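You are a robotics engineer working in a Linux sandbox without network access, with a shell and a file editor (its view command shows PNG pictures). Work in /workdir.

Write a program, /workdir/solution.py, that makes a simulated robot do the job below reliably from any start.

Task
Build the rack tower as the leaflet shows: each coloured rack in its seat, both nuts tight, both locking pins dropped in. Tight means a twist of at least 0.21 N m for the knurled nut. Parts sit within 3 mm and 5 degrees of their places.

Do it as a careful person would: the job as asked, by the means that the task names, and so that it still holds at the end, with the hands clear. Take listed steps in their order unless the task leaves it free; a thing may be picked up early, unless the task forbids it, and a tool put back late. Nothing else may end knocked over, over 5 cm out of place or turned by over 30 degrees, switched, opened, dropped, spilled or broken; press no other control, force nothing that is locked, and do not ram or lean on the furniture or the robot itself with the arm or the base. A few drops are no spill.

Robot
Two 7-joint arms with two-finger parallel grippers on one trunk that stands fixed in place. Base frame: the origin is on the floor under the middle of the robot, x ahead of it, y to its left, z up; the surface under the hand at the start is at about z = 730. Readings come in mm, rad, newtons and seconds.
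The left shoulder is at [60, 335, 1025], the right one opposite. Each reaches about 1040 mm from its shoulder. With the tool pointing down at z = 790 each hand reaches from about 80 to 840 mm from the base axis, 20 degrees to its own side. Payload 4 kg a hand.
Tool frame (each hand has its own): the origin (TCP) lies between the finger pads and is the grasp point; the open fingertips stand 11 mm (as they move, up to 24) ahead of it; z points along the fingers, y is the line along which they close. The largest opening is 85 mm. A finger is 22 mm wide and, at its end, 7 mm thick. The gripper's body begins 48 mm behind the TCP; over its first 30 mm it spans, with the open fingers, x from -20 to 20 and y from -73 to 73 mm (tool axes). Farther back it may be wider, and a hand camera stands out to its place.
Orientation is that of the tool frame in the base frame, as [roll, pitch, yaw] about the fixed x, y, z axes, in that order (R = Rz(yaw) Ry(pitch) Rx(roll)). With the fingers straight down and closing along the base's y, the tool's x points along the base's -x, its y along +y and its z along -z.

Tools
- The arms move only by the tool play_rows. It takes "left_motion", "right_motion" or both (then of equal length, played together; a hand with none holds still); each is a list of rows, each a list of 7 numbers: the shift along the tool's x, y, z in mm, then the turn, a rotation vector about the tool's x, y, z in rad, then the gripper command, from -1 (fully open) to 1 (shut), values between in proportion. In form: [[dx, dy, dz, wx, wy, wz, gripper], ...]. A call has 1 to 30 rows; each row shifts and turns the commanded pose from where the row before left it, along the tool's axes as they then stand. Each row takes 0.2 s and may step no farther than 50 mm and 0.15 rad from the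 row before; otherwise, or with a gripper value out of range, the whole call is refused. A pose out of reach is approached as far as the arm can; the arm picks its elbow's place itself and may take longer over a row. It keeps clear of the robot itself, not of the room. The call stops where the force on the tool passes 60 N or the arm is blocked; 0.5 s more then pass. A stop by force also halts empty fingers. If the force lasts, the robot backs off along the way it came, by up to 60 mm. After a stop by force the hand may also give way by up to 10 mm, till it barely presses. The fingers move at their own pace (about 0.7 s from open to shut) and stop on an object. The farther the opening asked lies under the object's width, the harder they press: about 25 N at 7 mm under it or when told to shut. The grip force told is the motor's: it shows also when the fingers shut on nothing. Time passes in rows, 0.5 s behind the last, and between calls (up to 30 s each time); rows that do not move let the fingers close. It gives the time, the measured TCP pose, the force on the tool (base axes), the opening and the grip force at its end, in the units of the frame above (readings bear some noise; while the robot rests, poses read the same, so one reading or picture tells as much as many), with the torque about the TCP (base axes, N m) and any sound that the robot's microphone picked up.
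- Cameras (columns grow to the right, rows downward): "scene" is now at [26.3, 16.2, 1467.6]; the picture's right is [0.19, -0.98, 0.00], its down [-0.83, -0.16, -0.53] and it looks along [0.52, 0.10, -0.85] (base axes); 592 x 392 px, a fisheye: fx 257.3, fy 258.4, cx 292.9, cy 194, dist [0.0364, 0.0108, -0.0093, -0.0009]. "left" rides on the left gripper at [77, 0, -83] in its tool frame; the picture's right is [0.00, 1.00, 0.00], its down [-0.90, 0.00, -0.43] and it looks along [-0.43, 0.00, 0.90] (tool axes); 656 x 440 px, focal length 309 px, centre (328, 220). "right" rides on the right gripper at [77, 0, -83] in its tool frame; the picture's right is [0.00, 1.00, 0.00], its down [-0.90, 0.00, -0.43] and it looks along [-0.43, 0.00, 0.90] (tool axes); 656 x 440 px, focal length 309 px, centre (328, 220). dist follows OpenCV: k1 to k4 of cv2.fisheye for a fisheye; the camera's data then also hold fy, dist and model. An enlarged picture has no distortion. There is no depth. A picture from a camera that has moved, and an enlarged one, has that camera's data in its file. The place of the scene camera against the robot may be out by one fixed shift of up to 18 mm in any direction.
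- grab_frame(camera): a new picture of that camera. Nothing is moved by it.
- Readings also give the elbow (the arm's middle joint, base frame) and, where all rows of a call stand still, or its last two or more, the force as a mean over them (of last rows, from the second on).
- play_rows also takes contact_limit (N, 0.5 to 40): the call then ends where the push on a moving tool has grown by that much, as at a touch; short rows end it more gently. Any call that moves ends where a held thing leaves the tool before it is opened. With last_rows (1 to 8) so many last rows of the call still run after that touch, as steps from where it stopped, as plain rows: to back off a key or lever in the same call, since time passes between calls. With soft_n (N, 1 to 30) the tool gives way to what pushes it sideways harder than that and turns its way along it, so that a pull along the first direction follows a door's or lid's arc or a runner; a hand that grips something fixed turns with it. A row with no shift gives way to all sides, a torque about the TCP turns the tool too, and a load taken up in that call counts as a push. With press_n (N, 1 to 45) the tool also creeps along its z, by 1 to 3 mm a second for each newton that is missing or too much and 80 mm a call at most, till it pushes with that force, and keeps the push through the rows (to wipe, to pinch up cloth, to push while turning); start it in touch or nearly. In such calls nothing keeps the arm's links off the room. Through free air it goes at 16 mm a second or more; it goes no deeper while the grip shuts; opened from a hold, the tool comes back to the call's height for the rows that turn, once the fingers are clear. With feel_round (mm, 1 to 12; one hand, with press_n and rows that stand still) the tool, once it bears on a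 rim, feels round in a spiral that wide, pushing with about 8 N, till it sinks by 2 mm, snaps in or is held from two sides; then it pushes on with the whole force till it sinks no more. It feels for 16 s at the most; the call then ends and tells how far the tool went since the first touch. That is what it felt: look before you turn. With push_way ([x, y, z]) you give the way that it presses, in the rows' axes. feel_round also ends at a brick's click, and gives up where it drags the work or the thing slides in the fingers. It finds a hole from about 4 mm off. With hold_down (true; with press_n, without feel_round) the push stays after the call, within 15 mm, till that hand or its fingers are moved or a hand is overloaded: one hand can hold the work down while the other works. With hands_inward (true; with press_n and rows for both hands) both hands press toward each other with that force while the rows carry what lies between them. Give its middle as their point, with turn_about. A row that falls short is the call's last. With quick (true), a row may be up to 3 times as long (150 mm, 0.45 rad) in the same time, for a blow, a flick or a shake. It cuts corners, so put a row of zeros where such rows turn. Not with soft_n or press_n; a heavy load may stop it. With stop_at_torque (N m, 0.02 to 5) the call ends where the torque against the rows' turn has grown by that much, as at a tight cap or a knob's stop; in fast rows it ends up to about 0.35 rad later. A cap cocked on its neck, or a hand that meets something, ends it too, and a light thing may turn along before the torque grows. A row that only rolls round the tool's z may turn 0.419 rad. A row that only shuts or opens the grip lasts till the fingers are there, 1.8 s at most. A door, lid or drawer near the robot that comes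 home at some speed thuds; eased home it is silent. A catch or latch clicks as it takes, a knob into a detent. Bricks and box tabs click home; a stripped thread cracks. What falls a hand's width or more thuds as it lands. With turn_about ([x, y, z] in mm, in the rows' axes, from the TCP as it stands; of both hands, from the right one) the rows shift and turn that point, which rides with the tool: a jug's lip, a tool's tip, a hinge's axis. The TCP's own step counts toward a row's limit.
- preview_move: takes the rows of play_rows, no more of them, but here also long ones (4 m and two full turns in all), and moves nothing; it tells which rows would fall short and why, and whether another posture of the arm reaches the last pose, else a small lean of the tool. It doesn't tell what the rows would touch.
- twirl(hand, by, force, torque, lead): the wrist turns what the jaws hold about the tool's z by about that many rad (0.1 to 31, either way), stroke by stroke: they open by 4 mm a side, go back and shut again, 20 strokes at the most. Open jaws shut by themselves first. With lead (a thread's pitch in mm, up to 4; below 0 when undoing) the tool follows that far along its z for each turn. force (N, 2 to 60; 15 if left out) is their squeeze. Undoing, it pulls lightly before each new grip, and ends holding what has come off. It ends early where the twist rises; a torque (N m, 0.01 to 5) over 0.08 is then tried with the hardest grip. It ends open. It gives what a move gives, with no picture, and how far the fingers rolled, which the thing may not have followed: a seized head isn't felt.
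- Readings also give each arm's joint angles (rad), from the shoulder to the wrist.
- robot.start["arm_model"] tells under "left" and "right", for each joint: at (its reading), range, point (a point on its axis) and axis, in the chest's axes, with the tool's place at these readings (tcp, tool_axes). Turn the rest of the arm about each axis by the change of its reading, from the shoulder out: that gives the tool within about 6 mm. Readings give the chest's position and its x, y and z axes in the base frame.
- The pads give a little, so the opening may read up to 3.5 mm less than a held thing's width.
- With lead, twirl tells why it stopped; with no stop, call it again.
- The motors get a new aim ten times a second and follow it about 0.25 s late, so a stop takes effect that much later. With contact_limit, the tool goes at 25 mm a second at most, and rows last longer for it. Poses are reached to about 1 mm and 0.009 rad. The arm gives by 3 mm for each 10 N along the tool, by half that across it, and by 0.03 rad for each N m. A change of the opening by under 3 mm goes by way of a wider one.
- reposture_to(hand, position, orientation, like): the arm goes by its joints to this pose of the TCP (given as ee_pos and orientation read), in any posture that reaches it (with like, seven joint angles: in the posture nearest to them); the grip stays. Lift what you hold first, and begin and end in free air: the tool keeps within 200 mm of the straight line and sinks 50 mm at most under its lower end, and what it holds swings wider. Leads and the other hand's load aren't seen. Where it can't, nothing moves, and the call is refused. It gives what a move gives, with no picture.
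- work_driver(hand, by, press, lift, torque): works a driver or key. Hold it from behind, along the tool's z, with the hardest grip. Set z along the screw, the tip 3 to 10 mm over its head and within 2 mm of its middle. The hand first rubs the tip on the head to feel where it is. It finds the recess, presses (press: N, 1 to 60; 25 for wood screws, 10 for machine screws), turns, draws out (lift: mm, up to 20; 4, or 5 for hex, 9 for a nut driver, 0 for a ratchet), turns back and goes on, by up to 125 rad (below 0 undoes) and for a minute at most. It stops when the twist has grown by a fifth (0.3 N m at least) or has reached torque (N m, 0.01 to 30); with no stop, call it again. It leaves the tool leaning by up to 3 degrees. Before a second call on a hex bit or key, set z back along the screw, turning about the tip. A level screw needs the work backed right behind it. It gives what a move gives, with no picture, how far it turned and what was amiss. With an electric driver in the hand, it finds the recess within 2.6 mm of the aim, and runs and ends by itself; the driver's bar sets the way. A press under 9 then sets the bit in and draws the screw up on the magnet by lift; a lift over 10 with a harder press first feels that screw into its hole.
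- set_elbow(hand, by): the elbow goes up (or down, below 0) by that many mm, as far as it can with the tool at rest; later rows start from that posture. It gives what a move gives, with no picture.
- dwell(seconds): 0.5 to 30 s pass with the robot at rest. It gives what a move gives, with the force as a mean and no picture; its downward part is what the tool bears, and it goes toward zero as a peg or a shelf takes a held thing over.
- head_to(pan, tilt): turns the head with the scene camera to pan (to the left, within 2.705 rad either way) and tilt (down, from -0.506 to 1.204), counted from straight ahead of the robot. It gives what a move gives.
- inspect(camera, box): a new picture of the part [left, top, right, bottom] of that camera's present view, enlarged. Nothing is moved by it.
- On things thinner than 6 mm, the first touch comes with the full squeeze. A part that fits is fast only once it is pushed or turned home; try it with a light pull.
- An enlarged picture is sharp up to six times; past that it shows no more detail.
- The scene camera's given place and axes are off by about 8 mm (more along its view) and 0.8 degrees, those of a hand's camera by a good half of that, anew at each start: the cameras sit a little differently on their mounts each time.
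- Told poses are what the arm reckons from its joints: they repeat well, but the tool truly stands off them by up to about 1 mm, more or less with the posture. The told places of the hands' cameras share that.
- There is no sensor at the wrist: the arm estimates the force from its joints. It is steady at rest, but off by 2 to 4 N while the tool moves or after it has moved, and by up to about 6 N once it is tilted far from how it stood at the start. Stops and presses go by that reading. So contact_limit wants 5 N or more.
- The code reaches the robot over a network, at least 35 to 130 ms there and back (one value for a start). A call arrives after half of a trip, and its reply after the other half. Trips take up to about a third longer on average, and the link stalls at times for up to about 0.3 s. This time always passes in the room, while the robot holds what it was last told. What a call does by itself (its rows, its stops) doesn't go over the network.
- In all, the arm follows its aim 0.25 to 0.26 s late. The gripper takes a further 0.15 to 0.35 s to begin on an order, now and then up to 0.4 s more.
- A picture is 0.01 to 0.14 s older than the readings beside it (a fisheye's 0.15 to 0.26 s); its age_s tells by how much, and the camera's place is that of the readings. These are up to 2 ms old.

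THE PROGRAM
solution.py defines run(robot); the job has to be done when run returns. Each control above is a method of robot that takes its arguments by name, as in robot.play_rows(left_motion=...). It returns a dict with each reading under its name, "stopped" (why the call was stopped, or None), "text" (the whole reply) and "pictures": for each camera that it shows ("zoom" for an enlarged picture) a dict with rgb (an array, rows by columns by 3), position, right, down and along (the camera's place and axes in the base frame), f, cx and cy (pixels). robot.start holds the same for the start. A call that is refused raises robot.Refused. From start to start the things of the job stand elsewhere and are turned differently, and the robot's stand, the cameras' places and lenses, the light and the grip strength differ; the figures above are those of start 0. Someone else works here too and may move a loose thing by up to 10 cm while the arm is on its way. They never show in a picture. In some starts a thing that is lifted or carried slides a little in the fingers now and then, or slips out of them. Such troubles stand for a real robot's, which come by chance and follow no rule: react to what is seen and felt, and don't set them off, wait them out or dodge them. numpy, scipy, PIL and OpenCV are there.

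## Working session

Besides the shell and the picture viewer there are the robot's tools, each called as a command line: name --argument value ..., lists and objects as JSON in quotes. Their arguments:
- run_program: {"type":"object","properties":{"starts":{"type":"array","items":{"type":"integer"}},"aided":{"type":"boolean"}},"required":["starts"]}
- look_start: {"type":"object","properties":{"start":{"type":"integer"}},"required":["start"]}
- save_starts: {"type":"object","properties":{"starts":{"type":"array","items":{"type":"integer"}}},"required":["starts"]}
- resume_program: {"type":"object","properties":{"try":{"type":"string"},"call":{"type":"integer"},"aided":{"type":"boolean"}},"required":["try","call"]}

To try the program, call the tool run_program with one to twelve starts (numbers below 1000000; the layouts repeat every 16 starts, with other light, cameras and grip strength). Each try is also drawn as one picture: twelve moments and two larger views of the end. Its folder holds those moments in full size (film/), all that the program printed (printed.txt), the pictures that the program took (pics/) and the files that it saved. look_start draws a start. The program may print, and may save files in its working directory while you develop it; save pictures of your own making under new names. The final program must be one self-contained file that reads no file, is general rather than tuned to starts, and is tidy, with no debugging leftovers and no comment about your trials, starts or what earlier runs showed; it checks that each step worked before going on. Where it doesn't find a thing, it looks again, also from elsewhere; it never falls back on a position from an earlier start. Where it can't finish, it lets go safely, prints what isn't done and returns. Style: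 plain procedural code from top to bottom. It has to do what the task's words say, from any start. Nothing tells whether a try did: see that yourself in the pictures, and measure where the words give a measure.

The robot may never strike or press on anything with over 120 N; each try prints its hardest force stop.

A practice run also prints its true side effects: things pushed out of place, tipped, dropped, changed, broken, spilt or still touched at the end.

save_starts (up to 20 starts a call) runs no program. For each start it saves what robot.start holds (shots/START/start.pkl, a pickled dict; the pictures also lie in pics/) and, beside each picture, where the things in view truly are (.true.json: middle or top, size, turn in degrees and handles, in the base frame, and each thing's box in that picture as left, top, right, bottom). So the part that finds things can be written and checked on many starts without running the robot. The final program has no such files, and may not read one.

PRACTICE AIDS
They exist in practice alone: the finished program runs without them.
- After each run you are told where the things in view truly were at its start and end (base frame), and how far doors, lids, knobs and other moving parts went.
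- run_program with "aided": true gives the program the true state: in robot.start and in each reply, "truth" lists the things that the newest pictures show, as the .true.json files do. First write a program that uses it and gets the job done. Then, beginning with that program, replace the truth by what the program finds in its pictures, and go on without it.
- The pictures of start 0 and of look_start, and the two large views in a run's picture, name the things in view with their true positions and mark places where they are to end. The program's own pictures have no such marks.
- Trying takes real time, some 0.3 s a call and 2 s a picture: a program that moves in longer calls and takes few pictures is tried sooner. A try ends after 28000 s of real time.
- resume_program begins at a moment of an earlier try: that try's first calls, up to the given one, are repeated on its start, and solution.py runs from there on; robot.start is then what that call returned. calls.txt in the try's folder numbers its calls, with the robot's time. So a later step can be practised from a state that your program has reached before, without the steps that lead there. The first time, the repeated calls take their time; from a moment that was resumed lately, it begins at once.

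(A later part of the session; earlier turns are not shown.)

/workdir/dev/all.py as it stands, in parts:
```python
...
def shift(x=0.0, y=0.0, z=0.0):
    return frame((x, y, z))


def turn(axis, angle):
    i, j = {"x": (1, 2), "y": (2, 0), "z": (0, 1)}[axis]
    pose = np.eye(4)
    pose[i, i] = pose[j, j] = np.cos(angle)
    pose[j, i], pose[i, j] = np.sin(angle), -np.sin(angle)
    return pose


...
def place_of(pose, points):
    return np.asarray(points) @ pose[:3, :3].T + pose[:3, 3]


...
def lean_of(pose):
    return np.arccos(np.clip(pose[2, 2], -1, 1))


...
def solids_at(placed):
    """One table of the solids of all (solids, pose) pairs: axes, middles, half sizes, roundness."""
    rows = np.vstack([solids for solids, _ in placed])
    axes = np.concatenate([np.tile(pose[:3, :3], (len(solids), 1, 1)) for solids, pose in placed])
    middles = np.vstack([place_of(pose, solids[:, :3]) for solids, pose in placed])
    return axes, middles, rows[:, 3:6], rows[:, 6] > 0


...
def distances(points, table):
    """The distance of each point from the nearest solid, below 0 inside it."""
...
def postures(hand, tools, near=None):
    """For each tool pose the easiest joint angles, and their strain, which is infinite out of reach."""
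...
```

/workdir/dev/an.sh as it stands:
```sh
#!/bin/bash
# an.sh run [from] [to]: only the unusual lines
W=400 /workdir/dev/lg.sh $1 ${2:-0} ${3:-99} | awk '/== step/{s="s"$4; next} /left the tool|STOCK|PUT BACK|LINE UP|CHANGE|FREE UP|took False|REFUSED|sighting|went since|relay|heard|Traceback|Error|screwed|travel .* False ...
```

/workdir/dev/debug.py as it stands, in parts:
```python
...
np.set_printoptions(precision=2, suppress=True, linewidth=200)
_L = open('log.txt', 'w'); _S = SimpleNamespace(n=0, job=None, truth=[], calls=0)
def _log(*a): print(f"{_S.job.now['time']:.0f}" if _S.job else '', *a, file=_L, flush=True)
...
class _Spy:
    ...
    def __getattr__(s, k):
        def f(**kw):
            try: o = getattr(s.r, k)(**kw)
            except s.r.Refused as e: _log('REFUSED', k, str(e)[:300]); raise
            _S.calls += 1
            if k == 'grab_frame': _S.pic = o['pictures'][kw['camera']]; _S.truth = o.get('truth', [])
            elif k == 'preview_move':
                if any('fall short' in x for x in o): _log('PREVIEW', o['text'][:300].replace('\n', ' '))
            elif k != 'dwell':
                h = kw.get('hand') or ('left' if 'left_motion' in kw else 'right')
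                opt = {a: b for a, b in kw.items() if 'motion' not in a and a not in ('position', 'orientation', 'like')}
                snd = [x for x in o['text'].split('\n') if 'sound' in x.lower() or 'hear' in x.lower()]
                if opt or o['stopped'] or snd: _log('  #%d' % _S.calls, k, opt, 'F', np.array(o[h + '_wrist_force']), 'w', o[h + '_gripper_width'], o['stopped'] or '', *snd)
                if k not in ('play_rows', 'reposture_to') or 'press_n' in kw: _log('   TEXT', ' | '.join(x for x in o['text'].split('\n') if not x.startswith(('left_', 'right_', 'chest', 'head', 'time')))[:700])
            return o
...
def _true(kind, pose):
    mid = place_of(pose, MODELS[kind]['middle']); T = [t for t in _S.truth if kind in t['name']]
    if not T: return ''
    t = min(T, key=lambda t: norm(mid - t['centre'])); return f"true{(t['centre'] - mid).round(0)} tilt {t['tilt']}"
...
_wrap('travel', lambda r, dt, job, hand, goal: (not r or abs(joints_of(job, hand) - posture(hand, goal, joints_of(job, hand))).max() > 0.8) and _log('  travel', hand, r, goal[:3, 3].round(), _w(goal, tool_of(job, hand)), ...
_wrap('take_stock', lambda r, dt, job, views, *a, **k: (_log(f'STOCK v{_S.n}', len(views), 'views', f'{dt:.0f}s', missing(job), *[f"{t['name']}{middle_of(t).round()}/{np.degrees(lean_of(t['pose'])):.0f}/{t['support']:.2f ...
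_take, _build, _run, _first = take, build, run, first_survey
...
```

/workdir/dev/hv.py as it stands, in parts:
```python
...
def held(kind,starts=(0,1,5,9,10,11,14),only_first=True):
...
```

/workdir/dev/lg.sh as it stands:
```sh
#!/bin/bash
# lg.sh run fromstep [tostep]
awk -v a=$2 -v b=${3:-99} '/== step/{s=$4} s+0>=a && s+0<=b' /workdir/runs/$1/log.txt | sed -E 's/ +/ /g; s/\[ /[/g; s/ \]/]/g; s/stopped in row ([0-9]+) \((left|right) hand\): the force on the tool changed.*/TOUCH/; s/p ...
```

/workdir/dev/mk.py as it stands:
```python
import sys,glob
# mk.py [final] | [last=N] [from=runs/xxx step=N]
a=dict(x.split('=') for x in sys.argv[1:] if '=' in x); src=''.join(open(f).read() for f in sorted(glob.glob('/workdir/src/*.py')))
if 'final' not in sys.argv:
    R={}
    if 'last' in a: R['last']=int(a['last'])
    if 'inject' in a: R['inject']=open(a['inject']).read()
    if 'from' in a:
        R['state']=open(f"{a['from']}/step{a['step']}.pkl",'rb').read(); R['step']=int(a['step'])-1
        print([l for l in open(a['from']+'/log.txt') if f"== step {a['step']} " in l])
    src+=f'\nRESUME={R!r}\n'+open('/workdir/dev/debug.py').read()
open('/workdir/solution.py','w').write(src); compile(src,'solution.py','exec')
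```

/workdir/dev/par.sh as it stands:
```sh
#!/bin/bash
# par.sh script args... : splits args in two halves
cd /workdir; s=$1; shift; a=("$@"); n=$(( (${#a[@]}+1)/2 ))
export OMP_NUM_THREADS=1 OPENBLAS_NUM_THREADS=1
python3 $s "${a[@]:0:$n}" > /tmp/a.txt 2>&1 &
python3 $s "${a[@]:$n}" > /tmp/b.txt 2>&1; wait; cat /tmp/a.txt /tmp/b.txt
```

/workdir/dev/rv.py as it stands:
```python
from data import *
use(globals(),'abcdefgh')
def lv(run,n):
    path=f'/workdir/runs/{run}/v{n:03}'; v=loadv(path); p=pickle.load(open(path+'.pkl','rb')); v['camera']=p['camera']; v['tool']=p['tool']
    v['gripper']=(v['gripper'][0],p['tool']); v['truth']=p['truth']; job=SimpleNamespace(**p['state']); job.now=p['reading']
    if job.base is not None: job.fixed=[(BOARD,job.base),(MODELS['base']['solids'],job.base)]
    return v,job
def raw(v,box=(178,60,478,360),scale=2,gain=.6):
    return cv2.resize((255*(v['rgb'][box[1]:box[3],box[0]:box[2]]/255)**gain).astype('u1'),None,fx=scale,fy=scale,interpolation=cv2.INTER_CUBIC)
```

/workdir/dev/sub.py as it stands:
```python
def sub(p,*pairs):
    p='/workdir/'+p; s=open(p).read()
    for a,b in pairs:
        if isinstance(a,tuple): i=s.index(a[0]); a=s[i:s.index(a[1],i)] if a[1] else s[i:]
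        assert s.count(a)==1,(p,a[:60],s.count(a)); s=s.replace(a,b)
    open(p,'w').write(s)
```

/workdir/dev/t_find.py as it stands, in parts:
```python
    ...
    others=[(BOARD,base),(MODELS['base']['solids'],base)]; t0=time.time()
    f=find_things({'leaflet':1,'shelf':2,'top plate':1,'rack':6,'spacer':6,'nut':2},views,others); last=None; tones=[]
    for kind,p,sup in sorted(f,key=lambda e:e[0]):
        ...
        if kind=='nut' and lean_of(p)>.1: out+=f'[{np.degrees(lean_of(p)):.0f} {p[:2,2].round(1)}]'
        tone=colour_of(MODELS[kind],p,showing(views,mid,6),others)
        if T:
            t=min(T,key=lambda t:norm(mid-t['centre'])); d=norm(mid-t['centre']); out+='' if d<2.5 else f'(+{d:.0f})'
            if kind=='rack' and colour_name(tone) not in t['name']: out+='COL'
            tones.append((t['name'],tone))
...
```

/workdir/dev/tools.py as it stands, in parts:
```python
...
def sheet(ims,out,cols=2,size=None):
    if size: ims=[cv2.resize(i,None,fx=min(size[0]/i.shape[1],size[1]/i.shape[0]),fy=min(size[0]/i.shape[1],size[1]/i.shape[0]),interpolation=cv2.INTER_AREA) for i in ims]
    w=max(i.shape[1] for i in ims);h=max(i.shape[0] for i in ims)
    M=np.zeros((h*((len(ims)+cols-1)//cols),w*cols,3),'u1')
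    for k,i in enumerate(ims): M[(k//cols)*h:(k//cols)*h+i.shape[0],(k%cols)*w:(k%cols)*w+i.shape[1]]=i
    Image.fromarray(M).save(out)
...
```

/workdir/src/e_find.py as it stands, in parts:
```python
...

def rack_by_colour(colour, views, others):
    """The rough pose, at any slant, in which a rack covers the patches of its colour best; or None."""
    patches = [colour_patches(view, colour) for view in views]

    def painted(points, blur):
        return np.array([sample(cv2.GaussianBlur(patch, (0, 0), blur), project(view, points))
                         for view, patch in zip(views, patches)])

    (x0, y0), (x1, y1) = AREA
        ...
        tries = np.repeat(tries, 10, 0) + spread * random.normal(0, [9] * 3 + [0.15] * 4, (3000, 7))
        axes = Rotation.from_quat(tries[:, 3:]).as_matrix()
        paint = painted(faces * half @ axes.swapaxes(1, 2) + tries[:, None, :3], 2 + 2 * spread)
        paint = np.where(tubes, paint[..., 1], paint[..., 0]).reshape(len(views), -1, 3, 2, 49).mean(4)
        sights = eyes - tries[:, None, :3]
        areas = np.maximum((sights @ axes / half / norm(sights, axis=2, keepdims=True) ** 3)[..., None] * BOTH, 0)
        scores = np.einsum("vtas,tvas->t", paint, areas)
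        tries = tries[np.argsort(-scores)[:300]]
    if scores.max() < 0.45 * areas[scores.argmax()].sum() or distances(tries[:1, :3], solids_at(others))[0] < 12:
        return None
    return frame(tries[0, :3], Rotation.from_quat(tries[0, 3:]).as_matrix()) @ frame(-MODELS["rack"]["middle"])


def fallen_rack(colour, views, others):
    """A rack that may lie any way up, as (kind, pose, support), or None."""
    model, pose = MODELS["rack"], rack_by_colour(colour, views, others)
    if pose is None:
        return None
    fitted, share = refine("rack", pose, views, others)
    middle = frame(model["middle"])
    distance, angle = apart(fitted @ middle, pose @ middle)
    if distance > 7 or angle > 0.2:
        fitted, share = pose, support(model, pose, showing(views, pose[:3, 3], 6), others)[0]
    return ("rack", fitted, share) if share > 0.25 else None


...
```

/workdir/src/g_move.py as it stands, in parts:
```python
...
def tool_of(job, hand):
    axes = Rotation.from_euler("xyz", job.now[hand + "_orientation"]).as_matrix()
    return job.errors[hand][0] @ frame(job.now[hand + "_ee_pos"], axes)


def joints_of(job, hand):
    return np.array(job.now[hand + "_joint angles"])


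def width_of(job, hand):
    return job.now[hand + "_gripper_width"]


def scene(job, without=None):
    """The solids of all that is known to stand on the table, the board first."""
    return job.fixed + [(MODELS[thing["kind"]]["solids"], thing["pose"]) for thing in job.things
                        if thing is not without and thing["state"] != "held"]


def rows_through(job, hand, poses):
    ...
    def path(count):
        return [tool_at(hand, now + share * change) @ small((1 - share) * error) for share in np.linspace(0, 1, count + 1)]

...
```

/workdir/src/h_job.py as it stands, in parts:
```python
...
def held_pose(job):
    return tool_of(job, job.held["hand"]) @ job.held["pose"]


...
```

```bash
cd /workdir; sed -i "s/'nut':2},views,others)/'nut':2},list(COLOURS),views,others)/; s/colour_of(/tone_of(/; s/colour_name(tone) not in t\['name'\]/likeness(tone,t['name'].split()[0])<0.05/" dev/t_find.py; cat > dev/inj2.py <<'E'
_play = play
_I = SimpleNamespace(done=set())
def play(job, hand, rows, **options):
    rng = np.random.default_rng([_S.step, int(abs(job.robot.start['left_ee_pos'][0]) * 10)])
    if job.held and job.held['hand'] == hand and not options and len(rows) > 3 and _S.step not in _I.done:
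        _I.done.add(_S.step)
        if rng.random() < DROPS.get(job.held['thing']['kind'], 0):
            k = int(rng.integers(2, len(rows))); wide = 1 - 2 * min(85, width_of(job, hand) + 14) / 85; odd = rng.random() < ODD
            if odd:
                _play(job, hand, rows[:max(2, k // 2)]); t = shift(z=45) @ tool_of(job, hand)
                T = np.array([t @ turn(a, s * 1.0) for a in 'xy' for s in (1, -1)]); c = postures(hand, T, joints_of(job, hand))[1] + rng.random(4)
                _play(job, hand, rows_through(job, hand, [t, T[c.argmin()]])); _play(job, hand, [[0.0] * 6 + [wide]]); _play(job, hand, rows_through(job, hand, [shift(z=30) @ t]))
            else:
                _play(job, hand, rows[:k - 2] + [r[:6] + [wide] for r in rows[k - 2:k + 2]])
            _play(job, hand, [[0.0] * 6 + [1]]); _log('  DROPPED', job.held['thing']['name'], 'odd' if odd else '', held_pose(job)[:3, 3].round(), 'w', width_of(job, hand)); return 'dropped'
    return _play(job, hand, rows, **options)
DROPS, ODD = {'rack': .5, 'spacer': .3, 'shelf': .35, 'top plate': .35, 'nut': .5, 'pin': .5}, .3
E
python3 - <<'E'
import sys; sys.path.insert(0,'/workdir/dev')
from sub import sub
sub('dev/debug.py',("""/{t['support']:.2f}" for t in""","""/{t['support']:.2f} {_true(t['kind'], t['pose']) if len(views) < 20 else ''}" for t in"""),
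("T = [t for t in _S.truth if kind in t['name']]","T = [t for t in _S.truth + _S.older if kind.replace('pin', 'locking') in t['name']]"),
("_S.truth = o.get('truth', [])","_S.older = [t for t in _S.truth + _S.older if all(t['name'] != u['name'] for u in o.get('truth', []))][:12]; _S.truth = o.get('truth', [])"),
("truth=[], calls=0)","truth=[], older=[], calls=0)"))
E
sed -i 's/left the tool|STOCK/left the tool|DROPPED|BOARD|STOCK/' dev/an.sh; time dev/par.sh dev/t_find.py 0 1 2 3 4 5 6 7 8 9 10 11 12 13 14 15
```

```text
0 |lea 79 |nut 93 90 |rac 81 78 73 71 63 57 |she 71 70 |spa 97 97 95 93 72 60 |top 84 pin 71/1 pin 71/1 n=18 45s
1 |lea 74 |nut 82 74[36 [-0.6 -0. ]] |rac 86 82 82 73 72 72 |she 81 71 |spa 93 93 89 81 78 55(+21) |top 79 pin 73/1 pin 69/1 n=18 36s
2 |lea 78 |nut 94 86 |rac 84 76 75 70 62 |she 73 73 |spa 97 96 94 90 79 76 |top 69 pin 82/1 pin 74/1 n=17 45s
3 |lea 75 |nut 89 87 |rac 79 79 75 75 71 65 |she 76 74 |spa 97 93 93 91 91 77 |top 81 pin 77/1 pin 77/0 n=18 47s
4 |lea 72 |nut 93 90 |rac 79 77 76 74 67 64 |she 74 72 |spa 96 95 90 87 84 74 |top 86 pin 77/1 pin 65/1 n=18 54s
5 |lea 74 |nut 88 86[90 [-1.  -0.1]] |rac 88 82 81 74 70 65 |she 74 72 |spa 96 95 93 91 85 78 |top 81 pin 73/1 pin 75/1 n=18 51s
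6 |lea 79 |nut 88 75[22 [-0.4 -0. ]] |rac 75 71 70 68 62 61 |she 76 71 |spa 93 93 91 88 82 81 |top 75 pin 69/1 pin 75/1 n=18 44s
7 |lea 79 |nut 91[15 [-0.3 -0. ]] 91 |rac 83 79 76 75 71 68 |she 73 72 |spa 97 97 97 97 94 92 |top 84 pin 74/1 pin 82/1 n=18 42s
8 |lea 77 |nut 92 88 |rac 79 79 79 73 71 69 |she 71 70 |spa 89 87 86 86 84 62 |top 76 pin 72/1 pin 79/1 n=18 47s
9 |lea 85 |nut 94 92 |rac 84 84 80 74 74 73 |she 75 74 |spa 97 95 93 93 92 84 |top 87 pin 83/1 pin 83/2 n=18 39s
10 |lea 79 |nut 89 87 |rac 89 80 78 77 76 73 |she 74 71 |spa 95 94 94 80 77 76 |top 82 pin 75/1 pin 72/1 n=18 43s
11 |lea 72 |nut 84 77 |rac 67 65 60 56 54 43 |she 75 73 |spa 87 85 85 84 80 74 |top 77 pin 73/1 pin 71/1 n=18 48s
12 |lea 72 |nut 87 77 |rac 79 76 71 71 63 62 |she 65 61 |spa 94 93 89 82 76 70 |top 78 pin 65/1 pin 69/1 n=18 63s
13 |lea 77 |nut 91 81 |rac 89 80 75 72 67 65 |she 77 76 |spa 97 97 89 86 80 62 |top 77 pin 73/1 pin 79/1 n=18 44s
14 |lea 81 |nut 94 88 |rac 77 72 71 69 69 67 |she 70 69 |spa 92 89 85 74 72 67 |top 79 pin 66/1 pin 86/1 n=18 46s
15 |lea 71 |nut 82 72 |rac 74 69 65 64 63 61 |she 72 70 |spa 94 90 90 87 74 74 |top 81 pin 69/1 pin 67/2 n=18 49s
real	6m22.710s
user	12m17.547s
sys	0m1.912s
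```

```bash
cd /workdir
python3 dev/mk.py inject=dev/inj2.py
```

```text
(no output)
```

run_program --starts '[1,3,4,5]' --aided true

```text
start 1: the program ran to its end; ended at 1754 s after 897 calls; force stops 0; side effects: none; picture: runs/014_start1/film.png
truly, at the start (base frame, mm): blue half rack middle [730.0, -275.0, 752.0], turned -61.0 degrees; tower spacer middle [422.0, 366.0, 759.0], turned -21.0 degrees; red half rack middle [459.0, -131.0, 760.0], turned -153.0 degrees; tower spacer middle [380.0, 466.0, 759.0], turned -5.0 degrees; tower shelf middle [300.0, 412.0, 754.0], turned 87.0 degrees; yellow half rack middle [585.0, -120.0, 760.0], turned -90.0 degrees; tower spacer middle [264.0, 211.0, 751.0], turned -3.0 degrees; green half rack middle [440.0, -266.0, 760.0], turned -114.0 degrees; tower spacer middle [636.0, -30.0, 759.0], turned -139.0 degrees; tower shelf middle [486.0, 370.0, 763.0], turned -90.0 degrees; white half rack middle [585.0, -235.0, 760.0], turned -90.0 degrees; tower spacer middle [352.0, 155.0, 759.0], turned 158.0 degrees; pink half rack middle [325.0, -228.0, 760.0], turned -92.0 degrees; tower spacer middle [638.0, -297.0, 759.0], turned -9.0 degrees; tower top plate middle [591.0, 370.0, 766.0], turned -90.0 degrees; locking pin middle [544.0, -326.0, 831.0], turned -90.0 degrees
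truly, at the end (base frame, mm): blue half rack middle [521.0, 130.0, 770.0], turned 90.0 degrees; red half rack middle [520.0, 30.0, 770.0], turned 90.0 degrees; tower shelf middle [511.0, 80.0, 864.0], turned -90.0 degrees; yellow half rack middle [520.0, 130.0, 821.0], turned 90.0 degrees; green half rack middle [520.0, 31.0, 821.0], turned -90.0 degrees; tower shelf middle [511.0, 81.0, 813.0], turned -90.0 degrees; white half rack middle [519.0, 131.0, 872.0], turned 90.0 degrees; pink half rack middle [520.0, 30.0, 872.0], turned -90.0 degrees; tower top plate middle [511.0, 81.0, 918.0], turned -90.0 degrees; locking pin middle [481.0, 130.0, 835.0], turned 120.0 degrees; locking pin middle [482.0, 30.0, 835.0], turned -78.0 degrees; knurled nut middle [520.0, 192.0, 915.0], turned 133.0 degrees; knurled nut middle [520.0, -32.0, 915.0], turned -154.0 degrees
The tower is built.

start 3: the program ran to its end; ended at 1546 s after 905 calls; force stops 0; side effects: none; picture: runs/014_start3/film.png
truly, at the start (base frame, mm): blue half rack middle [324.0, -34.0, 760.0], turned -123.0 degrees; tower spacer middle [511.0, -31.0, 759.0], turned -8.0 degrees; red half rack middle [508.0, -387.0, 752.0], turned -80.0 degrees; tower spacer middle [312.0, 128.0, 759.0], turned -173.0 degrees; tower shelf middle [381.0, 420.0, 763.0], turned -90.0 degrees; yellow half rack middle [748.0, -188.0, 752.0], turned 11.0 degrees; tower spacer middle [269.0, 355.0, 751.0], turned 134.0 degrees; green half rack middle [298.0, -171.0, 758.0], turned -57.0 degrees; tower spacer middle [677.0, 36.0, 740.0], turned 87.0 degrees; tower shelf middle [486.0, 420.0, 763.0], turned -90.0 degrees; white half rack middle [533.0, -127.0, 760.0], turned -17.0 degrees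; tower spacer middle [352.0, 236.0, 759.0], turned -26.0 degrees; pink half rack middle [405.0, -128.0, 760.0], turned 171.0 degrees; tower spacer middle [619.0, -39.0, 759.0], turned 64.0 degrees; tower top plate middle [643.0, 488.0, 762.0], turned -80.0 degrees; locking pin middle [544.0, -276.0, 831.0], turned -90.0 degrees
truly, at the end (base frame, mm): blue half rack middle [519.0, 181.0, 770.0], turned 90.0 degrees; tower spacer middle [520.0, 242.0, 877.0], turned -128.0 degrees; red half rack middle [521.0, 81.0, 770.0], turned 90.0 degrees; tower shelf middle [512.0, 130.0, 864.0], turned -90.0 degrees; yellow half rack middle [520.0, 181.0, 821.0], turned -90.0 degrees; green half rack middle [521.0, 81.0, 821.0], turned -90.0 degrees; tower shelf middle [512.0, 130.0, 813.0], turned -90.0 degrees; white half rack middle [522.0, 181.0, 872.0], turned -90.0 degrees; tower spacer middle [520.0, 243.0, 826.0], turned -86.0 degrees; pink half rack middle [521.0, 80.0, 872.0], turned 90.0 degrees; tower spacer middle [520.0, 242.0, 775.0], turned -57.0 degrees; tower top plate middle [512.0, 130.0, 918.0], turned -90.0 degrees; locking pin middle [544.0, -277.0, 831.0], turned -90.0 degrees; locking pin middle [604.0, -277.0, 831.0], turned -90.0 degrees; knurled nut middle [520.0, 242.0, 915.0], turned 173.0 degrees; knurled nut middle [352.0, 282.0, 747.0], turned 90.0 degrees
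Not done: nut, pin, pin

start 4: the program ran to its end; ended at 1196 s after 795 calls; force stops 0; side effects: none; picture: runs/014_start4/film.png
truly, at the start (base frame, mm): blue half rack middle [367.0, -332.0, 760.0], turned -29.0 degrees; tower spacer middle [369.0, 114.0, 759.0], turned 17.0 degrees; red half rack middle [301.0, -200.0, 759.0], turned -50.0 degrees; tower spacer middle [607.0, 248.0, 759.0], turned -161.0 degrees; tower shelf middle [322.0, 377.0, 757.0], turned -106.0 degrees; yellow half rack middle [618.0, -125.0, 760.0], turned -90.0 degrees; tower spacer middle [281.0, 71.0, 740.0], turned 97.0 degrees; green half rack middle [466.0, -229.0, 760.0], turned -141.0 degrees; tower spacer middle [314.0, -36.0, 759.0], turned -76.0 degrees; tower shelf middle [486.0, 370.0, 763.0], turned -90.0 degrees; white half rack middle [481.0, -113.0, 760.0], turned 83.0 degrees; tower spacer middle [389.0, 40.0, 759.0], turned -84.0 degrees; pink half rack middle [395.0, -120.0, 760.0], turned -90.0 degrees; tower spacer middle [556.0, -405.0, 751.0], turned 120.0 degrees; tower top plate middle [669.0, 432.0, 756.0], turned -135.0 degrees; locking pin middle [544.0, -326.0, 831.0], turned -90.0 degrees
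truly, at the end (base frame, mm): blue half rack middle [519.0, 130.0, 770.0], turned 90.0 degrees; tower spacer middle [520.0, 193.0, 775.0], turned 107.0 degrees; red half rack middle [431.0, -201.0, 760.0], turned 40.0 degrees; tower shelf middle [322.0, 377.0, 757.0], turned -106.0 degrees; yellow half rack middle [521.0, 130.0, 821.0], turned 90.0 degrees; tower spacer middle [281.0, 71.0, 740.0], turned 97.0 degrees; green half rack middle [472.0, -237.0, 760.0], turned -140.0 degrees; tower spacer middle [520.0, -31.0, 826.0], turned -91.0 degrees; tower shelf middle [512.0, 80.0, 813.0], turned -90.0 degrees; white half rack middle [520.0, 30.0, 770.0], turned -90.0 degrees; tower spacer middle [389.0, 40.0, 759.0], turned -84.0 degrees; pink half rack middle [393.0, -119.0, 760.0], turned -92.0 degrees; tower spacer middle [520.0, 193.0, 826.0], turned 77.0 degrees; tower top plate middle [669.0, 432.0, 756.0], turned -135.0 degrees; locking pin middle [544.0, -326.0, 831.0], turned -90.0 degrees; locking pin middle [604.0, -326.0, 831.0], turned -90.0 degrees
Not done: green rack, shelf, spacer, spacer, white rack, pink rack, top plate, nut, nut, pin, pin

start 5: the program ran to its end; ended at 1138 s after 691 calls; force stops 0; side effects: none; picture: runs/014_start5/film.png
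truly, at the start (base frame, mm): blue half rack middle [768.0, -257.0, 757.0], turned 109.0 degrees; tower spacer middle [557.0, -116.0, 759.0], turned -116.0 degrees; red half rack middle [632.0, -271.0, 760.0], turned -179.0 degrees; tower spacer middle [761.0, 88.0, 751.0], turned -2.0 degrees; tower shelf middle [481.0, 370.0, 763.0], turned -90.0 degrees; yellow half rack middle [696.0, -145.0, 760.0], turned -126.0 degrees; tower spacer middle [700.0, -38.0, 759.0], turned -43.0 degrees; green half rack middle [388.0, -113.0, 757.0], turned 69.0 degrees; tower spacer middle [370.0, 191.0, 751.0], turned -151.0 degrees; tower shelf middle [586.0, 370.0, 763.0], turned -90.0 degrees; white half rack middle [490.0, -265.0, 760.0], turned -49.0 degrees; tower spacer middle [717.0, 44.0, 759.0], turned -106.0 degrees; pink half rack middle [495.0, -120.0, 760.0], turned -90.0 degrees; tower spacer middle [385.0, -34.0, 751.0], turned -31.0 degrees; tower top plate middle [691.0, 370.0, 766.0], turned -90.0 degrees; locking pin middle [644.0, -326.0, 831.0], turned -90.0 degrees
truly, at the end (base frame, mm): blue half rack middle [621.0, 130.0, 770.0], turned -90.0 degrees; tower spacer middle [620.0, 192.0, 877.0], turned -138.0 degrees; red half rack middle [621.0, 31.0, 770.0], turned 90.0 degrees; tower shelf middle [611.0, 80.0, 814.0], turned -90.0 degrees; yellow half rack middle [620.0, 129.0, 821.0], turned -90.0 degrees; tower spacer middle [620.0, -32.0, 877.0], turned -43.0 degrees; green half rack middle [621.0, 30.0, 821.0], turned 90.0 degrees; tower spacer middle [620.0, 193.0, 775.0], turned 104.0 degrees; tower shelf middle [611.0, 80.0, 865.0], turned -90.0 degrees; white half rack middle [619.0, 131.0, 872.0], turned 91.0 degrees; pink half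 rack middle [620.0, 30.0, 872.0], turned -90.0 degrees; locking pin middle [644.0, -326.0, 831.0], turned -90.0 degrees; locking pin middle [704.0, -326.0, 831.0], turned -90.0 degrees; knurled nut middle [389.0, 37.0, 744.0], turned -87.0 degrees; knurled nut middle [557.0, -183.0, 747.0], turned -60.0 degrees
Not done: top plate, nut, nut, pin, pin
```

```bash
cd /workdir; W=170 dev/an.sh 014_start1 | grep -vE "LINE UP|PUT BACK|travel" | head -70; ls runs/014_start1 | grep -v "^v"; grep -i -E "nut|twist|tight|turn" runs/014_start1/*.txt | grep -v -E "log.txt|calls.txt" | head
```

```text
 106 STOCK v20 20 views 52s {}
s2 184 STOCK v28 4 views 2s {} spacer[380 466 759]/0/0.88 true[0 0 0] tilt 0
s2 184 took False w 85.2
s6 343 DROPPED spacer [475 314 860] w 0.0
s6 362 STOCK v45 4 views 5s {} spacer[436 383 759]/0/0.83 true[0 0 0] tilt 0
s8 440 #275  F [0.2 -1 -0.8] w 67.2 heard: thud
s8 445 DROPPED yellow rack odd [583 -80 1014] w 0.0
s8 461 STOCK v56 4 views 3s {} yellow rack[676 -127 760]/90/0.79 true[0 1 1] tilt 90
s8 461 take yellow rack [677 -105 760] right cost 5.0 lean [0 45 0] relay [460 -120 738]
s10 570 FELT: [-2.5, 0.2, -72.9] | stopped in row 2 (left hand): it sank and bears again, or is held from two sides; the commanded pose is now the measured one
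s10 595 BOARD [0 0 0 0 0 0]
s12 653 #417  F [-0.1 -0.1 -0.6] w 33.6 heard: thud
s12 659 DROPPED spacer [518 -31 959] w 0.0
s12 687 STOCK v83 4 views 2s {} spacer[590 -84 748]/90/0.89 true[0 0 0] tilt 90
s14 767 DROPPED pink rack [506 -4 964] w 0.0
s14 785 STOCK v94 4 views 3s {} pink rack[446 -199 766]/93/0.40 true[0 0 -2] tilt 90
s14 785 take pink rack [467 -205 768] right cost 5.3 lean [0 45 0] relay [460 -120 738]
s14 858 STOCK v101 4 views 1s {} pink rack[460 -112 759]/0/0.78 true[0 -1 1] tilt 0
s14 858 took False w 84.8
s15 901 DROPPED top plate odd [603 332 931] w 0.0
s15 919 STOCK v109 4 views 27s {'top plate': 1}
s15 970 STOCK v113 4 views 17s {} top plate[608 232 764]/3/0.81 true[0 0 0] tilt 3
s16 1040 left 7.0 off [-0.2 0.7 7 0 0.2 0.2]
s16 1228 screwed True -2.4
s17 1230 take nut [303 -11 734] left cost 3.1 lean [0 20 0] relay [460 -95 738]
s17 1276 left 7.2 off [0.2 0.3 7.2 0.1 -0.2 0]
s17 1463 screwed True -0.0
s19 1515 DROPPED pin [582 -201 830] w 0.0
s19 1534 STOCK v130 4 views 33s {} pin[642 -175 737]/89/0.61 true[-161 305 98] tilt 0
s19 1534 FREE UP pin False
s19 1579 STOCK v134 4 views 7s {} pin[642 -171 737]/89/0.63 true[-161 301 98] tilt 0
s19 1634 STOCK v146 12 views 0s {}
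s19 1634 FREE UP pin False
s19 1654 STOCK v150 4 views 8s {} pin[620 -170 743]/88/0.66 true[-139 300 92] tilt 0
s19 1714 STOCK v162 12 views 0s {}
calls.txt
film
film.png
log.txt
pics
printed.txt
solution.py
step1.pkl
step10.pkl
step11.pkl
step12.pkl
step13.pkl
step14.pkl
step15.pkl
step16.pkl
step17.pkl
step18.pkl
step19.pkl
step2.pkl
step3.pkl
step4.pkl
step5.pkl
step6.pkl
step7.pkl
step8.pkl
step9.pkl
```

```bash
cd /workdir; W=200 dev/an.sh 014_start4 0 4| grep -vE "LINE UP|PUT BACK|travel" | head -50
```

```text
 102 STOCK v20 20 views 66s {} blue rack[368 -331 759]/0/0.64 red rack[302 -200 759]/9/0.61 
s4 244 #148  F [-2.1 0.1 1.3] w 67.2 heard: thud
s4 248 DROPPED red rack odd [417 -109 923] w 0.0
s4 266 STOCK v34 4 views 3s {} red rack[458 -176 782]/45/0.54 true[-1 0 2] tilt 43
s4 266 take red rack [460 -161 766] right cost 3.8 lean [-12 12 89] relay [360 131 738]
s4 285 #178  F [0 -1 -0.1] w 0.0 SLIP
s4 303 STOCK v39 4 views 44s {} green rack[468 -231 759]/0/0.71 true[0 -1 1] tilt 0 red rack[483 -111 760]/0/0.68 true[0 -1 0] tilt 0 white rack[297 70 774]/112/0.61 true[96 -189 -14] tilt 0
```

```bash
cd /workdir; W=200 dev/lg.sh 014_start4 4 4 | sed -n '9,22p' | cut -c1-150; python3 - <<'E'
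import sys; sys.path.insert(0,'/workdir/dev')
from rv import *
ims=[]
for n in range(36,40):
    v,job=lv('014_start4',n); ims.append(v['rgb'].astype('u1')); print([(t['name'][:5],t['centre'],t['tilt']) for t in v['truth'] if 'red' in t['name']])
sheet(ims,'view/a.png',2,(500,340))
E
```

```text
248 LINE UP failed, w 0.0
248 PUT BACK, still held: True
266 STOCK v34 4 views 3s {} red rack[458 -176 782]/45/0.54 true[-1 0 2] tilt 43
266 take red rack [460 -161 766] right cost 3.8 lean [-12 12 89] relay [360 131 738]
279 v35 track red rack [460 -161 766] [-1.2 -0.4 0 0.1 -0.1 0.3] sup 0.44 true[0 1 2] tilt 43
279 #174 c12 F [1.2 0.6 -0.5] w 63.4 
285 took True w 53.1
285 #178 play_rows {} F [0 -1 -0.1] w 0.0 stopped in row 7 (right hand): the held thing left the tool; the commanded pose is now the measured one
287 travel right False [360 158 803] [100.2 -228.3 115.2 29.3 20.4 -33.7] [0.18 0.67 -0.19 1.47 -0.35 1.24 0.84]
287 LINE UP failed, w 0.0
287 PUT BACK, still held: True
303 STOCK v39 4 views 44s {} green rack[468 -231 759]/0/0.71 true[0 -1 1] tilt 0 red rack[483 -111 760]/0/0.68 true[0 -1 0] tilt 0 white rack[297 70 7
303 take red rack [483 -111 738] left cost 0.1 lean [-9 9 90] seat
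343 v40 track red rack [483 -111 738] [-0.5 0.6 0 0 0 -0.4] sup 0.89 true[0 -1 1] tilt 0
[('red h', [426.0, -195.0, 769.0], 143)]
[('red h', [426.0, -195.0, 769.0], 143)]
[('red h', [426.0, -195.0, 769.0], 143)]
[('red h', [426.0, -195.0, 769.0], 143)]
```

View /workdir/view/a.png

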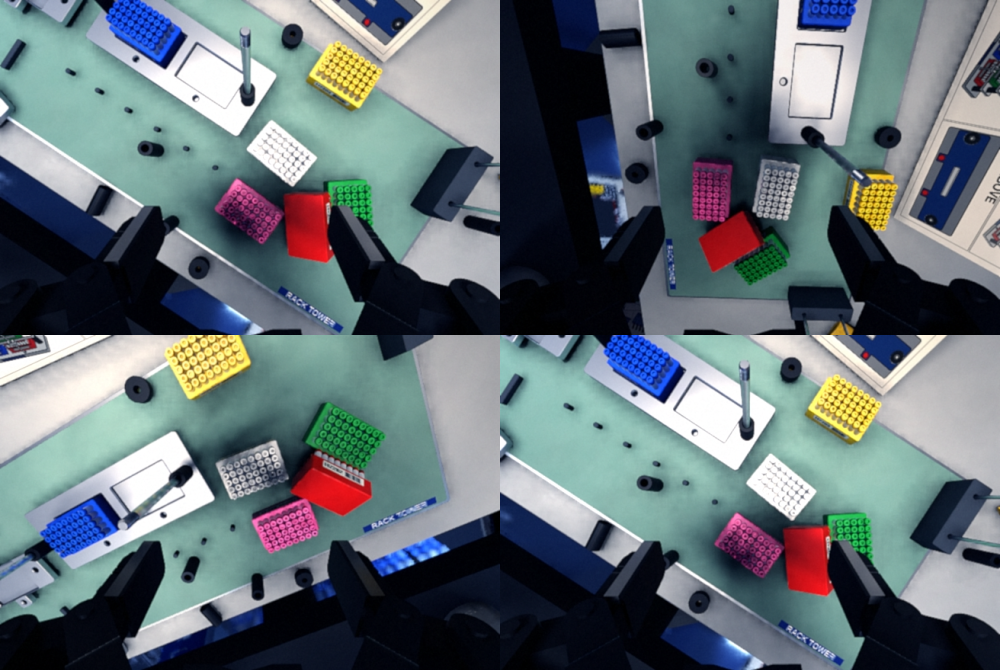

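```bash
cd /workdir; cat > /tmp/dbg.py <<'E'
import sys; sys.path.insert(0,'/workdir/dev')
from rv import *
import inspect
src=open('/workdir/src/e_find.py').read(); s=src[src.index('def rack_by_colour'):src.index('def fallen_rack')]
exec(s.replace("    if scores.max() <","    print('cover',scores.max()/areas[scores.argmax()].sum(),tries[0,:3].round(),np.degrees(np.arccos(Rotation.from_quat(tries[0,3:]).as_matrix()[2,2])).round(),len(views),distances(tries[:1, :3], solids_at(others)))\n    if scores.max() <"))
for c in sys.argv[1:]:
    run,n,colour=c.split(':'); V=[lv(run,k) for k in range(int(n)-3,int(n)+1)]; job=V[-1][1]; views=[v for v,_ in V]
    job.things=[t for t in job.things if t['name']!=colour+' rack']
    F=fallen_rack(colour,views,scene(job)); print(c,F and (place_of(F[1],(0,0,22)).round(),np.degrees(lean_of(F[1])).round(),round(F[2],2)),[(t['centre'],t['tilt']) for t in views[0]['truth'] if colour in t['name']])
E
python3 /tmp/dbg.py 014_start4:39:red 014_start4:34:red 014_start1:56:yellow 014_start1:94:pink 013_start14:96:green; echo; W=200 dev/an.sh 014_start3 | grep -vE "LINE UP|PUT BACK|travel" | cut -c1-170 | head -60
```

```text
014_start4:39:red None [([426.0, -195.0, 769.0], 143)]
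014_start4:34:red (array([ 458., -176.,  782.]), np.float64(45.0), np.float64(0.54)) [([457.0, -176.0, 784.0], 43)]
014_start1:56:yellow (array([ 676., -127.,  760.]), np.float64(90.0), np.float64(0.79)) [([676.0, -126.0, 761.0], 90)]
014_start1:94:pink (array([ 446., -199.,  766.]), np.float64(93.0), np.float64(0.4)) [([446.0, -199.0, 764.0], 90)]
013_start14:96:green (array([501.,  80., 786.]), np.float64(58.0), np.float64(0.48)) [([502.0, 80.0, 788.0], 55)]

 104 STOCK v20 20 views 59s {}
s2 226 BOARD [0 0 0 0 0 0]
s3 248 DROPPED blue rack odd [378 27 862] w 0.0
s3 266 STOCK v34 4 views 3s {} blue rack[382 54 766]/10/0.80 true[-1 0 1] tilt 11
s4 307 #190  F [0.1 -0.4 0] w 67.2 heard: thud
s4 311 DROPPED red rack [541 -320 951] w 0.0
s4 329 STOCK v42 4 views 3s {} red rack[519 -380 752]/0/0.72 true[0 1 0] tilt 0
s8 497 #297  F [1.4 0 -0.8] w 67.2 heard: thud
s8 502 DROPPED yellow rack [627 69 915] w 0.0
s8 518 STOCK v59 4 views 5s {} yellow rack[686 -13 752]/0/0.84 true[-2 1 0] tilt 0 spacer[677 49 740]/90/0.82 true[-2 1 0] tilt 90
s8 518 take yellow rack [686 -13 730] right cost 3.2 lean [0 -20 0] relay [361 55 738]
s9 603 DROPPED green rack odd [350 -134 891] w 0.0
s9 621 STOCK v69 4 views 3s {} green rack[327 -166 759]/0/0.83 true[0 1 1] tilt 0
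s11 684 take spacer [656 51 740] left cost 4.9 lean [87 27 27] relay [476 -60 748]
s12 757 #458  F [1.3 0.5 -0.1] w 34.1 heard: thud, thud
s12 762 DROPPED spacer [510 80 946] w 0.0
s12 780 STOCK v85 4 views 2s {} spacer[446 81 748]/90/0.83 true[-2 0 0] tilt 90
s12 804 FELT: [-1.7, -2.7, -64.4] | stopped in row 2 (right hand): it sank and bears again, or is held from two sides; the commanded pose is now the measured one
s12 829 BOARD [0 0 0 0 0 0]
s13 844 #517  F [0.3 1.6 0.3] w 67.2 heard: thud
s13 848 DROPPED white rack odd [545 -92 926] w 0.0
s13 866 STOCK v96 4 views 39s {} white rack[529 -166 764]/90/0.87 true[0 0 0] tilt 90
s13 866 take white rack [550 -160 764] left cost 4.1 lean [0 45 0] relay [361 -20 738]
s16 1025 DROPPED nut [521 242 927] w 0.0
s16 1056 STOCK v115 4 views 6s {} nut[353 283 747]/180/0.76 
s16 1056 take nut [286 277 730] right cost 1.0 lean [0 0 0] relay [461 -45 738]
s16 1122 FELT: [-0.4, 0.8, -5.2] | stopped in row 2 (left hand): it sank and bears again, or is held from two sides; the commanded pose is now the measured one
s16 1124 left 5.1 off [-0.4 0.7 5.1 0.2 0 -0.4]
s16 1312 screwed True -2.4
s16 1330 BOARD [0 0 0 0 0 0]
s17 1330 FREE UP nut False
s17 1348 STOCK v126 4 views 1s {} nut[353 283 747]/180/0.94 
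s17 1404 STOCK v138 12 views 1s {}
s17 1404 FREE UP nut False
s17 1425 STOCK v142 4 views 1s {} nut[353 283 747]/180/0.94 
s17 1476 STOCK v154 12 views 1s {} pin[545 -276 828]/2/0.71 true[-1 -1 3] tilt 1
s17 1476 FREE UP nut False
s17 1498 STOCK v158 4 views 1s {} nut[353 283 747]/180/0.94 
s17 1542 STOCK v170 12 views 1s {} pin[605 -277 831]/1/0.80 true[-61 0 0] tilt 1
s17 1542 FREE UP nut False
```

```bash
cd /workdir; W=200 dev/an.sh 014_start5 | grep -vE "LINE UP|PUT BACK|travel" | cut -c1-170 | head -40
```

```text
 109 STOCK v20 20 views 55s {}
s1 160 FELT: [-0.2, -0.9, -64.5]
s1 188 BOARD [0 0 0 0 0 0]
s3 226 take blue rack [766 -257 736] right cost 3.7 lean [0 -20 0] relay [460 31 738]
s6 373 DROPPED spacer [456 37 763] w 0.0
s6 392 STOCK v45 4 views 4s {} spacer[419 -5 759]/0/0.88 true[0 0 0] tilt 0
s6 418 FELT: [-0.8, -0.8, -64.8]
s6 446 BOARD [0 0 0 0 0 0]
s7 465 FELT: [-0.6, -0.2, -64.9]
s7 492 BOARD [0 0 0 0 0 0]
s10 570 FELT: [-2.3, 0.4, 0.2] | stopped in row 2 (left hand): it sank and bears again, or is held from two sides; the commanded pose is now the measured one
s10 598 BOARD [0 0 0 0 0 0]
s11 610 #374  F [0 1 1] w 33.6 heard: thud
s11 614 DROPPED spacer [622 90 921] w 0.0
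s11 633 STOCK v74 4 views 3s {} spacer[611 8 873]/0/0.88 true[0 0 -2] tilt 0
s14 748 left 3.9 off [0.1 -0.1 3.9 -0.4 -0.4 -0.3]
s15 782 DROPPED top plate [621 82 938] w 0.0
s15 811 STOCK v97 4 views 27s {'top plate': 1}
s15 863 STOCK v101 4 views 25s {'top plate': 1}
s15 943 STOCK v113 12 views 15s {'top plate': 1}
s15 943 STOCK v113 12 views 24s {'top plate': 1}
s15 943 STOCK v113 12 views 71s {'top plate': 1}
s15 1026 STOCK v125 12 views 15s {'top plate': 1}
s15 1026 STOCK v125 12 views 25s {'top plate': 1}
s15 1026 STOCK v125 12 views 69s {'top plate': 1}
s15 1106 STOCK v137 12 views 19s {'top plate': 1}
s15 1106 STOCK v137 12 views 22s {'top plate': 1}
s15 1106 STOCK v137 12 views 74s {'top plate': 1}
```

```bash
cd /workdir; sed -i 's/^exec(s.replace(\(.*\)))$/exec(s.replace(\1),sys.modules["rv"].__dict__)/' /tmp/dbg.py; python3 /tmp/dbg.py 014_start4:39:red 014_start4:34:red 014_start1:56:yellow 014_start1:94:pink 013_start14:96:green; W=130 dev/lg.sh 014_start5 1 1 | grep -v TEXT;  W=130 dev/lg.sh 014_start5 10 10 | grep -v TEXT; W=130 dev/lg.sh 014_start5 14 15 | grep -v TEXT | head -24
```

```text
cover 0.7289656037134995 [ 423. -187.  778.] 29.0 4 [30.882]
014_start4:39:red None [([426.0, -195.0, 769.0], 143)]
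cover 0.9218200226069491 [ 457. -177.  780.] 45.0 4 [24.422]
014_start4:34:red (array([ 458., -176.,  782.]), np.float64(45.0), np.float64(0.54)) [([457.0, -176.0, 784.0], 43)]
cover 0.7919467976974106 [ 677. -126.  762.] 90.0 4 [42.239]
014_start1:56:yellow (array([ 676., -127.,  760.]), np.float64(90.0), np.float64(0.79)) [([676.0, -126.0, 761.0], 90)]
cover 0.5445875772163816 [ 446. -199.  766.] 93.0 3 [28.316]
014_start1:94:pink (array([ 446., -199.,  766.]), np.float64(93.0), np.float64(0.4)) [([446.0, -199.0, 764.0], 90)]
cover 0.8380704790232333 [502.  80. 784.] 57.0 4 [19.898]
013_start14:96:green (array([501.,  80., 786.]), np.float64(58.0), np.float64(0.48)) [([502.0, 80.0, 788.0], 55)]
109 == step 1 call 84 ('spacer', 'spacer', (0, 112, 16))
109 take spacer [370 191 730] right cost 1.2 lean [0 -55 0] seat
143 v21 track spacer [370 191 730] [0.7 -1.2 0 0 0 0] sup 0.80 true[0 1 0] tilt 0
143 #89 c12 F [3.5 2.8 1] w 42.3 
150 took True w 19.9
157 v22 in_hand [1 0 0.3 -0.1 -0.4 -0.1] sup 0.89 0.0s true[1 0 -1] tilt 0
157 seat [-0.4 -0.1 0]
158 #97 c10 F [2.2 -1.5 4.6] w 19.9 TOUCH
160 #98 play_rows {'press_n': 12, 'feel_round': 4, 'push_way': [-0.8282626422763694, 0.0025734387928533775, 0.5603341617482789]} F
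169 #99 c10 F [1.5 -1.2 9.1] w 19.9 
173 left 0.7 off [-0.7 0.5 0.7 1.3 -0.8 0.1]
188 BOARD [0 0 0 0 0 0]
189 v26 seat check False [0.5 0.3 0 -0.1 0 0] sup 0.86 true[0 0 0] tilt 0
550 == step 10 call 335 ('shelf', 'shelf', (0, 0, 109))
550 take shelf [595 371 746] left cost 0.0 lean [0 0 0] seat
555 v64 track shelf [595 371 746] [-0.2 0.3 0 0 0 0] sup 0.73 true[0 -1 0] tilt 0
555 #340 c12 F [-0.5 1.2 1.9] w 27.3 
561 took True w 5.9
566 v65 in_hand [0.1 0.1 -0.4 0 0.1 -0.1] sup 0.69 0.8s true[-1 -1 0] tilt 0
566 seat [0.33 -0.01 0]
568 #348 c10 F [-0.4 2 -1] w 5.9 TOUCH
570 #349 play_rows {'press_n': 12, 'feel_round': 4, 'push_way': [0.0009999998333333417, -0.006592602537421372, 0.9999777685489398]
582 left -0.4 off [-0.2 0.6 -0.1 0 -1.9 0]
598 BOARD [0 0 0 0 0 0]
599 v69 seat check False [-0.3 0 0 0 0 -0.1] sup 0.76 true[0 0 -1] tilt 0
726 == step 14 call 447 ('rack', 'pink rack', (0, -50, 114))
726 take pink rack [496 -120 738] left cost 0.1 lean [-9 9 90] seat
734 v84 track pink rack [496 -120 738] [-0.1 0.4 0 0 0 0.1] sup 0.82 true[0 -1 1] tilt 0
734 #452 c12 F [0.7 0.6 1.3] w 75.2 
741 took True w 53.2
745 v85 in_hand [-0.7 -0.1 0 -0.1 0.1 0] sup 0.79 0.0s true[0 -1 0] tilt 0
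745 seat [0.14 0.09 0]
746 #460 c10 F [-1.3 3.8 9.2] w 52.8 
748 left 3.9 off [0.1 -0.1 3.9 -0.4 -0.4 -0.3]
752 v86 in_hand [1.2 0.1 3.7 0.1 -2.6 0] sup 0.79 0.9s true[0 0 -2] tilt 0
752 seat [0.18 0.24 0]
756 v87 in_hand [-0.4 -0.1 2.9 0 2.6 0] sup 0.81 1.1s true[-1 -2 1] tilt 2
756 seat [-0.68 0.32 0]
759 v88 in_hand [0.2 0.2 0.1 0 -0.1 0.1] sup 0.83 1.0s true[0 -1 1] tilt 0
759 seat [0.02 0.12 0]
761 #472 c10 F [0.8 2.2 -0.3] w 52.8 
763 left -2.2 off [0 1 -2.2 0.1 -0.2 0.3]
767 v89 seat check False [-0.2 -1.8 -0.1 -0.1 0 0.3] sup 0.80 true[0 -1 -2] tilt 0
767 == step 15 call 476 ('top plate', 'top plate', (0, 0, 160))
767 take top plate [700 371 746] left cost 0.0 lean [0 0 -90] seat
771 v90 track top plate [700 371 746] [0.3 -0.1 0 0 0 0.1] sup 0.70 true[0 -1 1] tilt 0
771 #481 c12 F [0.2 2.4 1.8] w 31.8 
777 took True w 11.5
782 DROPPED top plate [621 82 938] w 0.0
```

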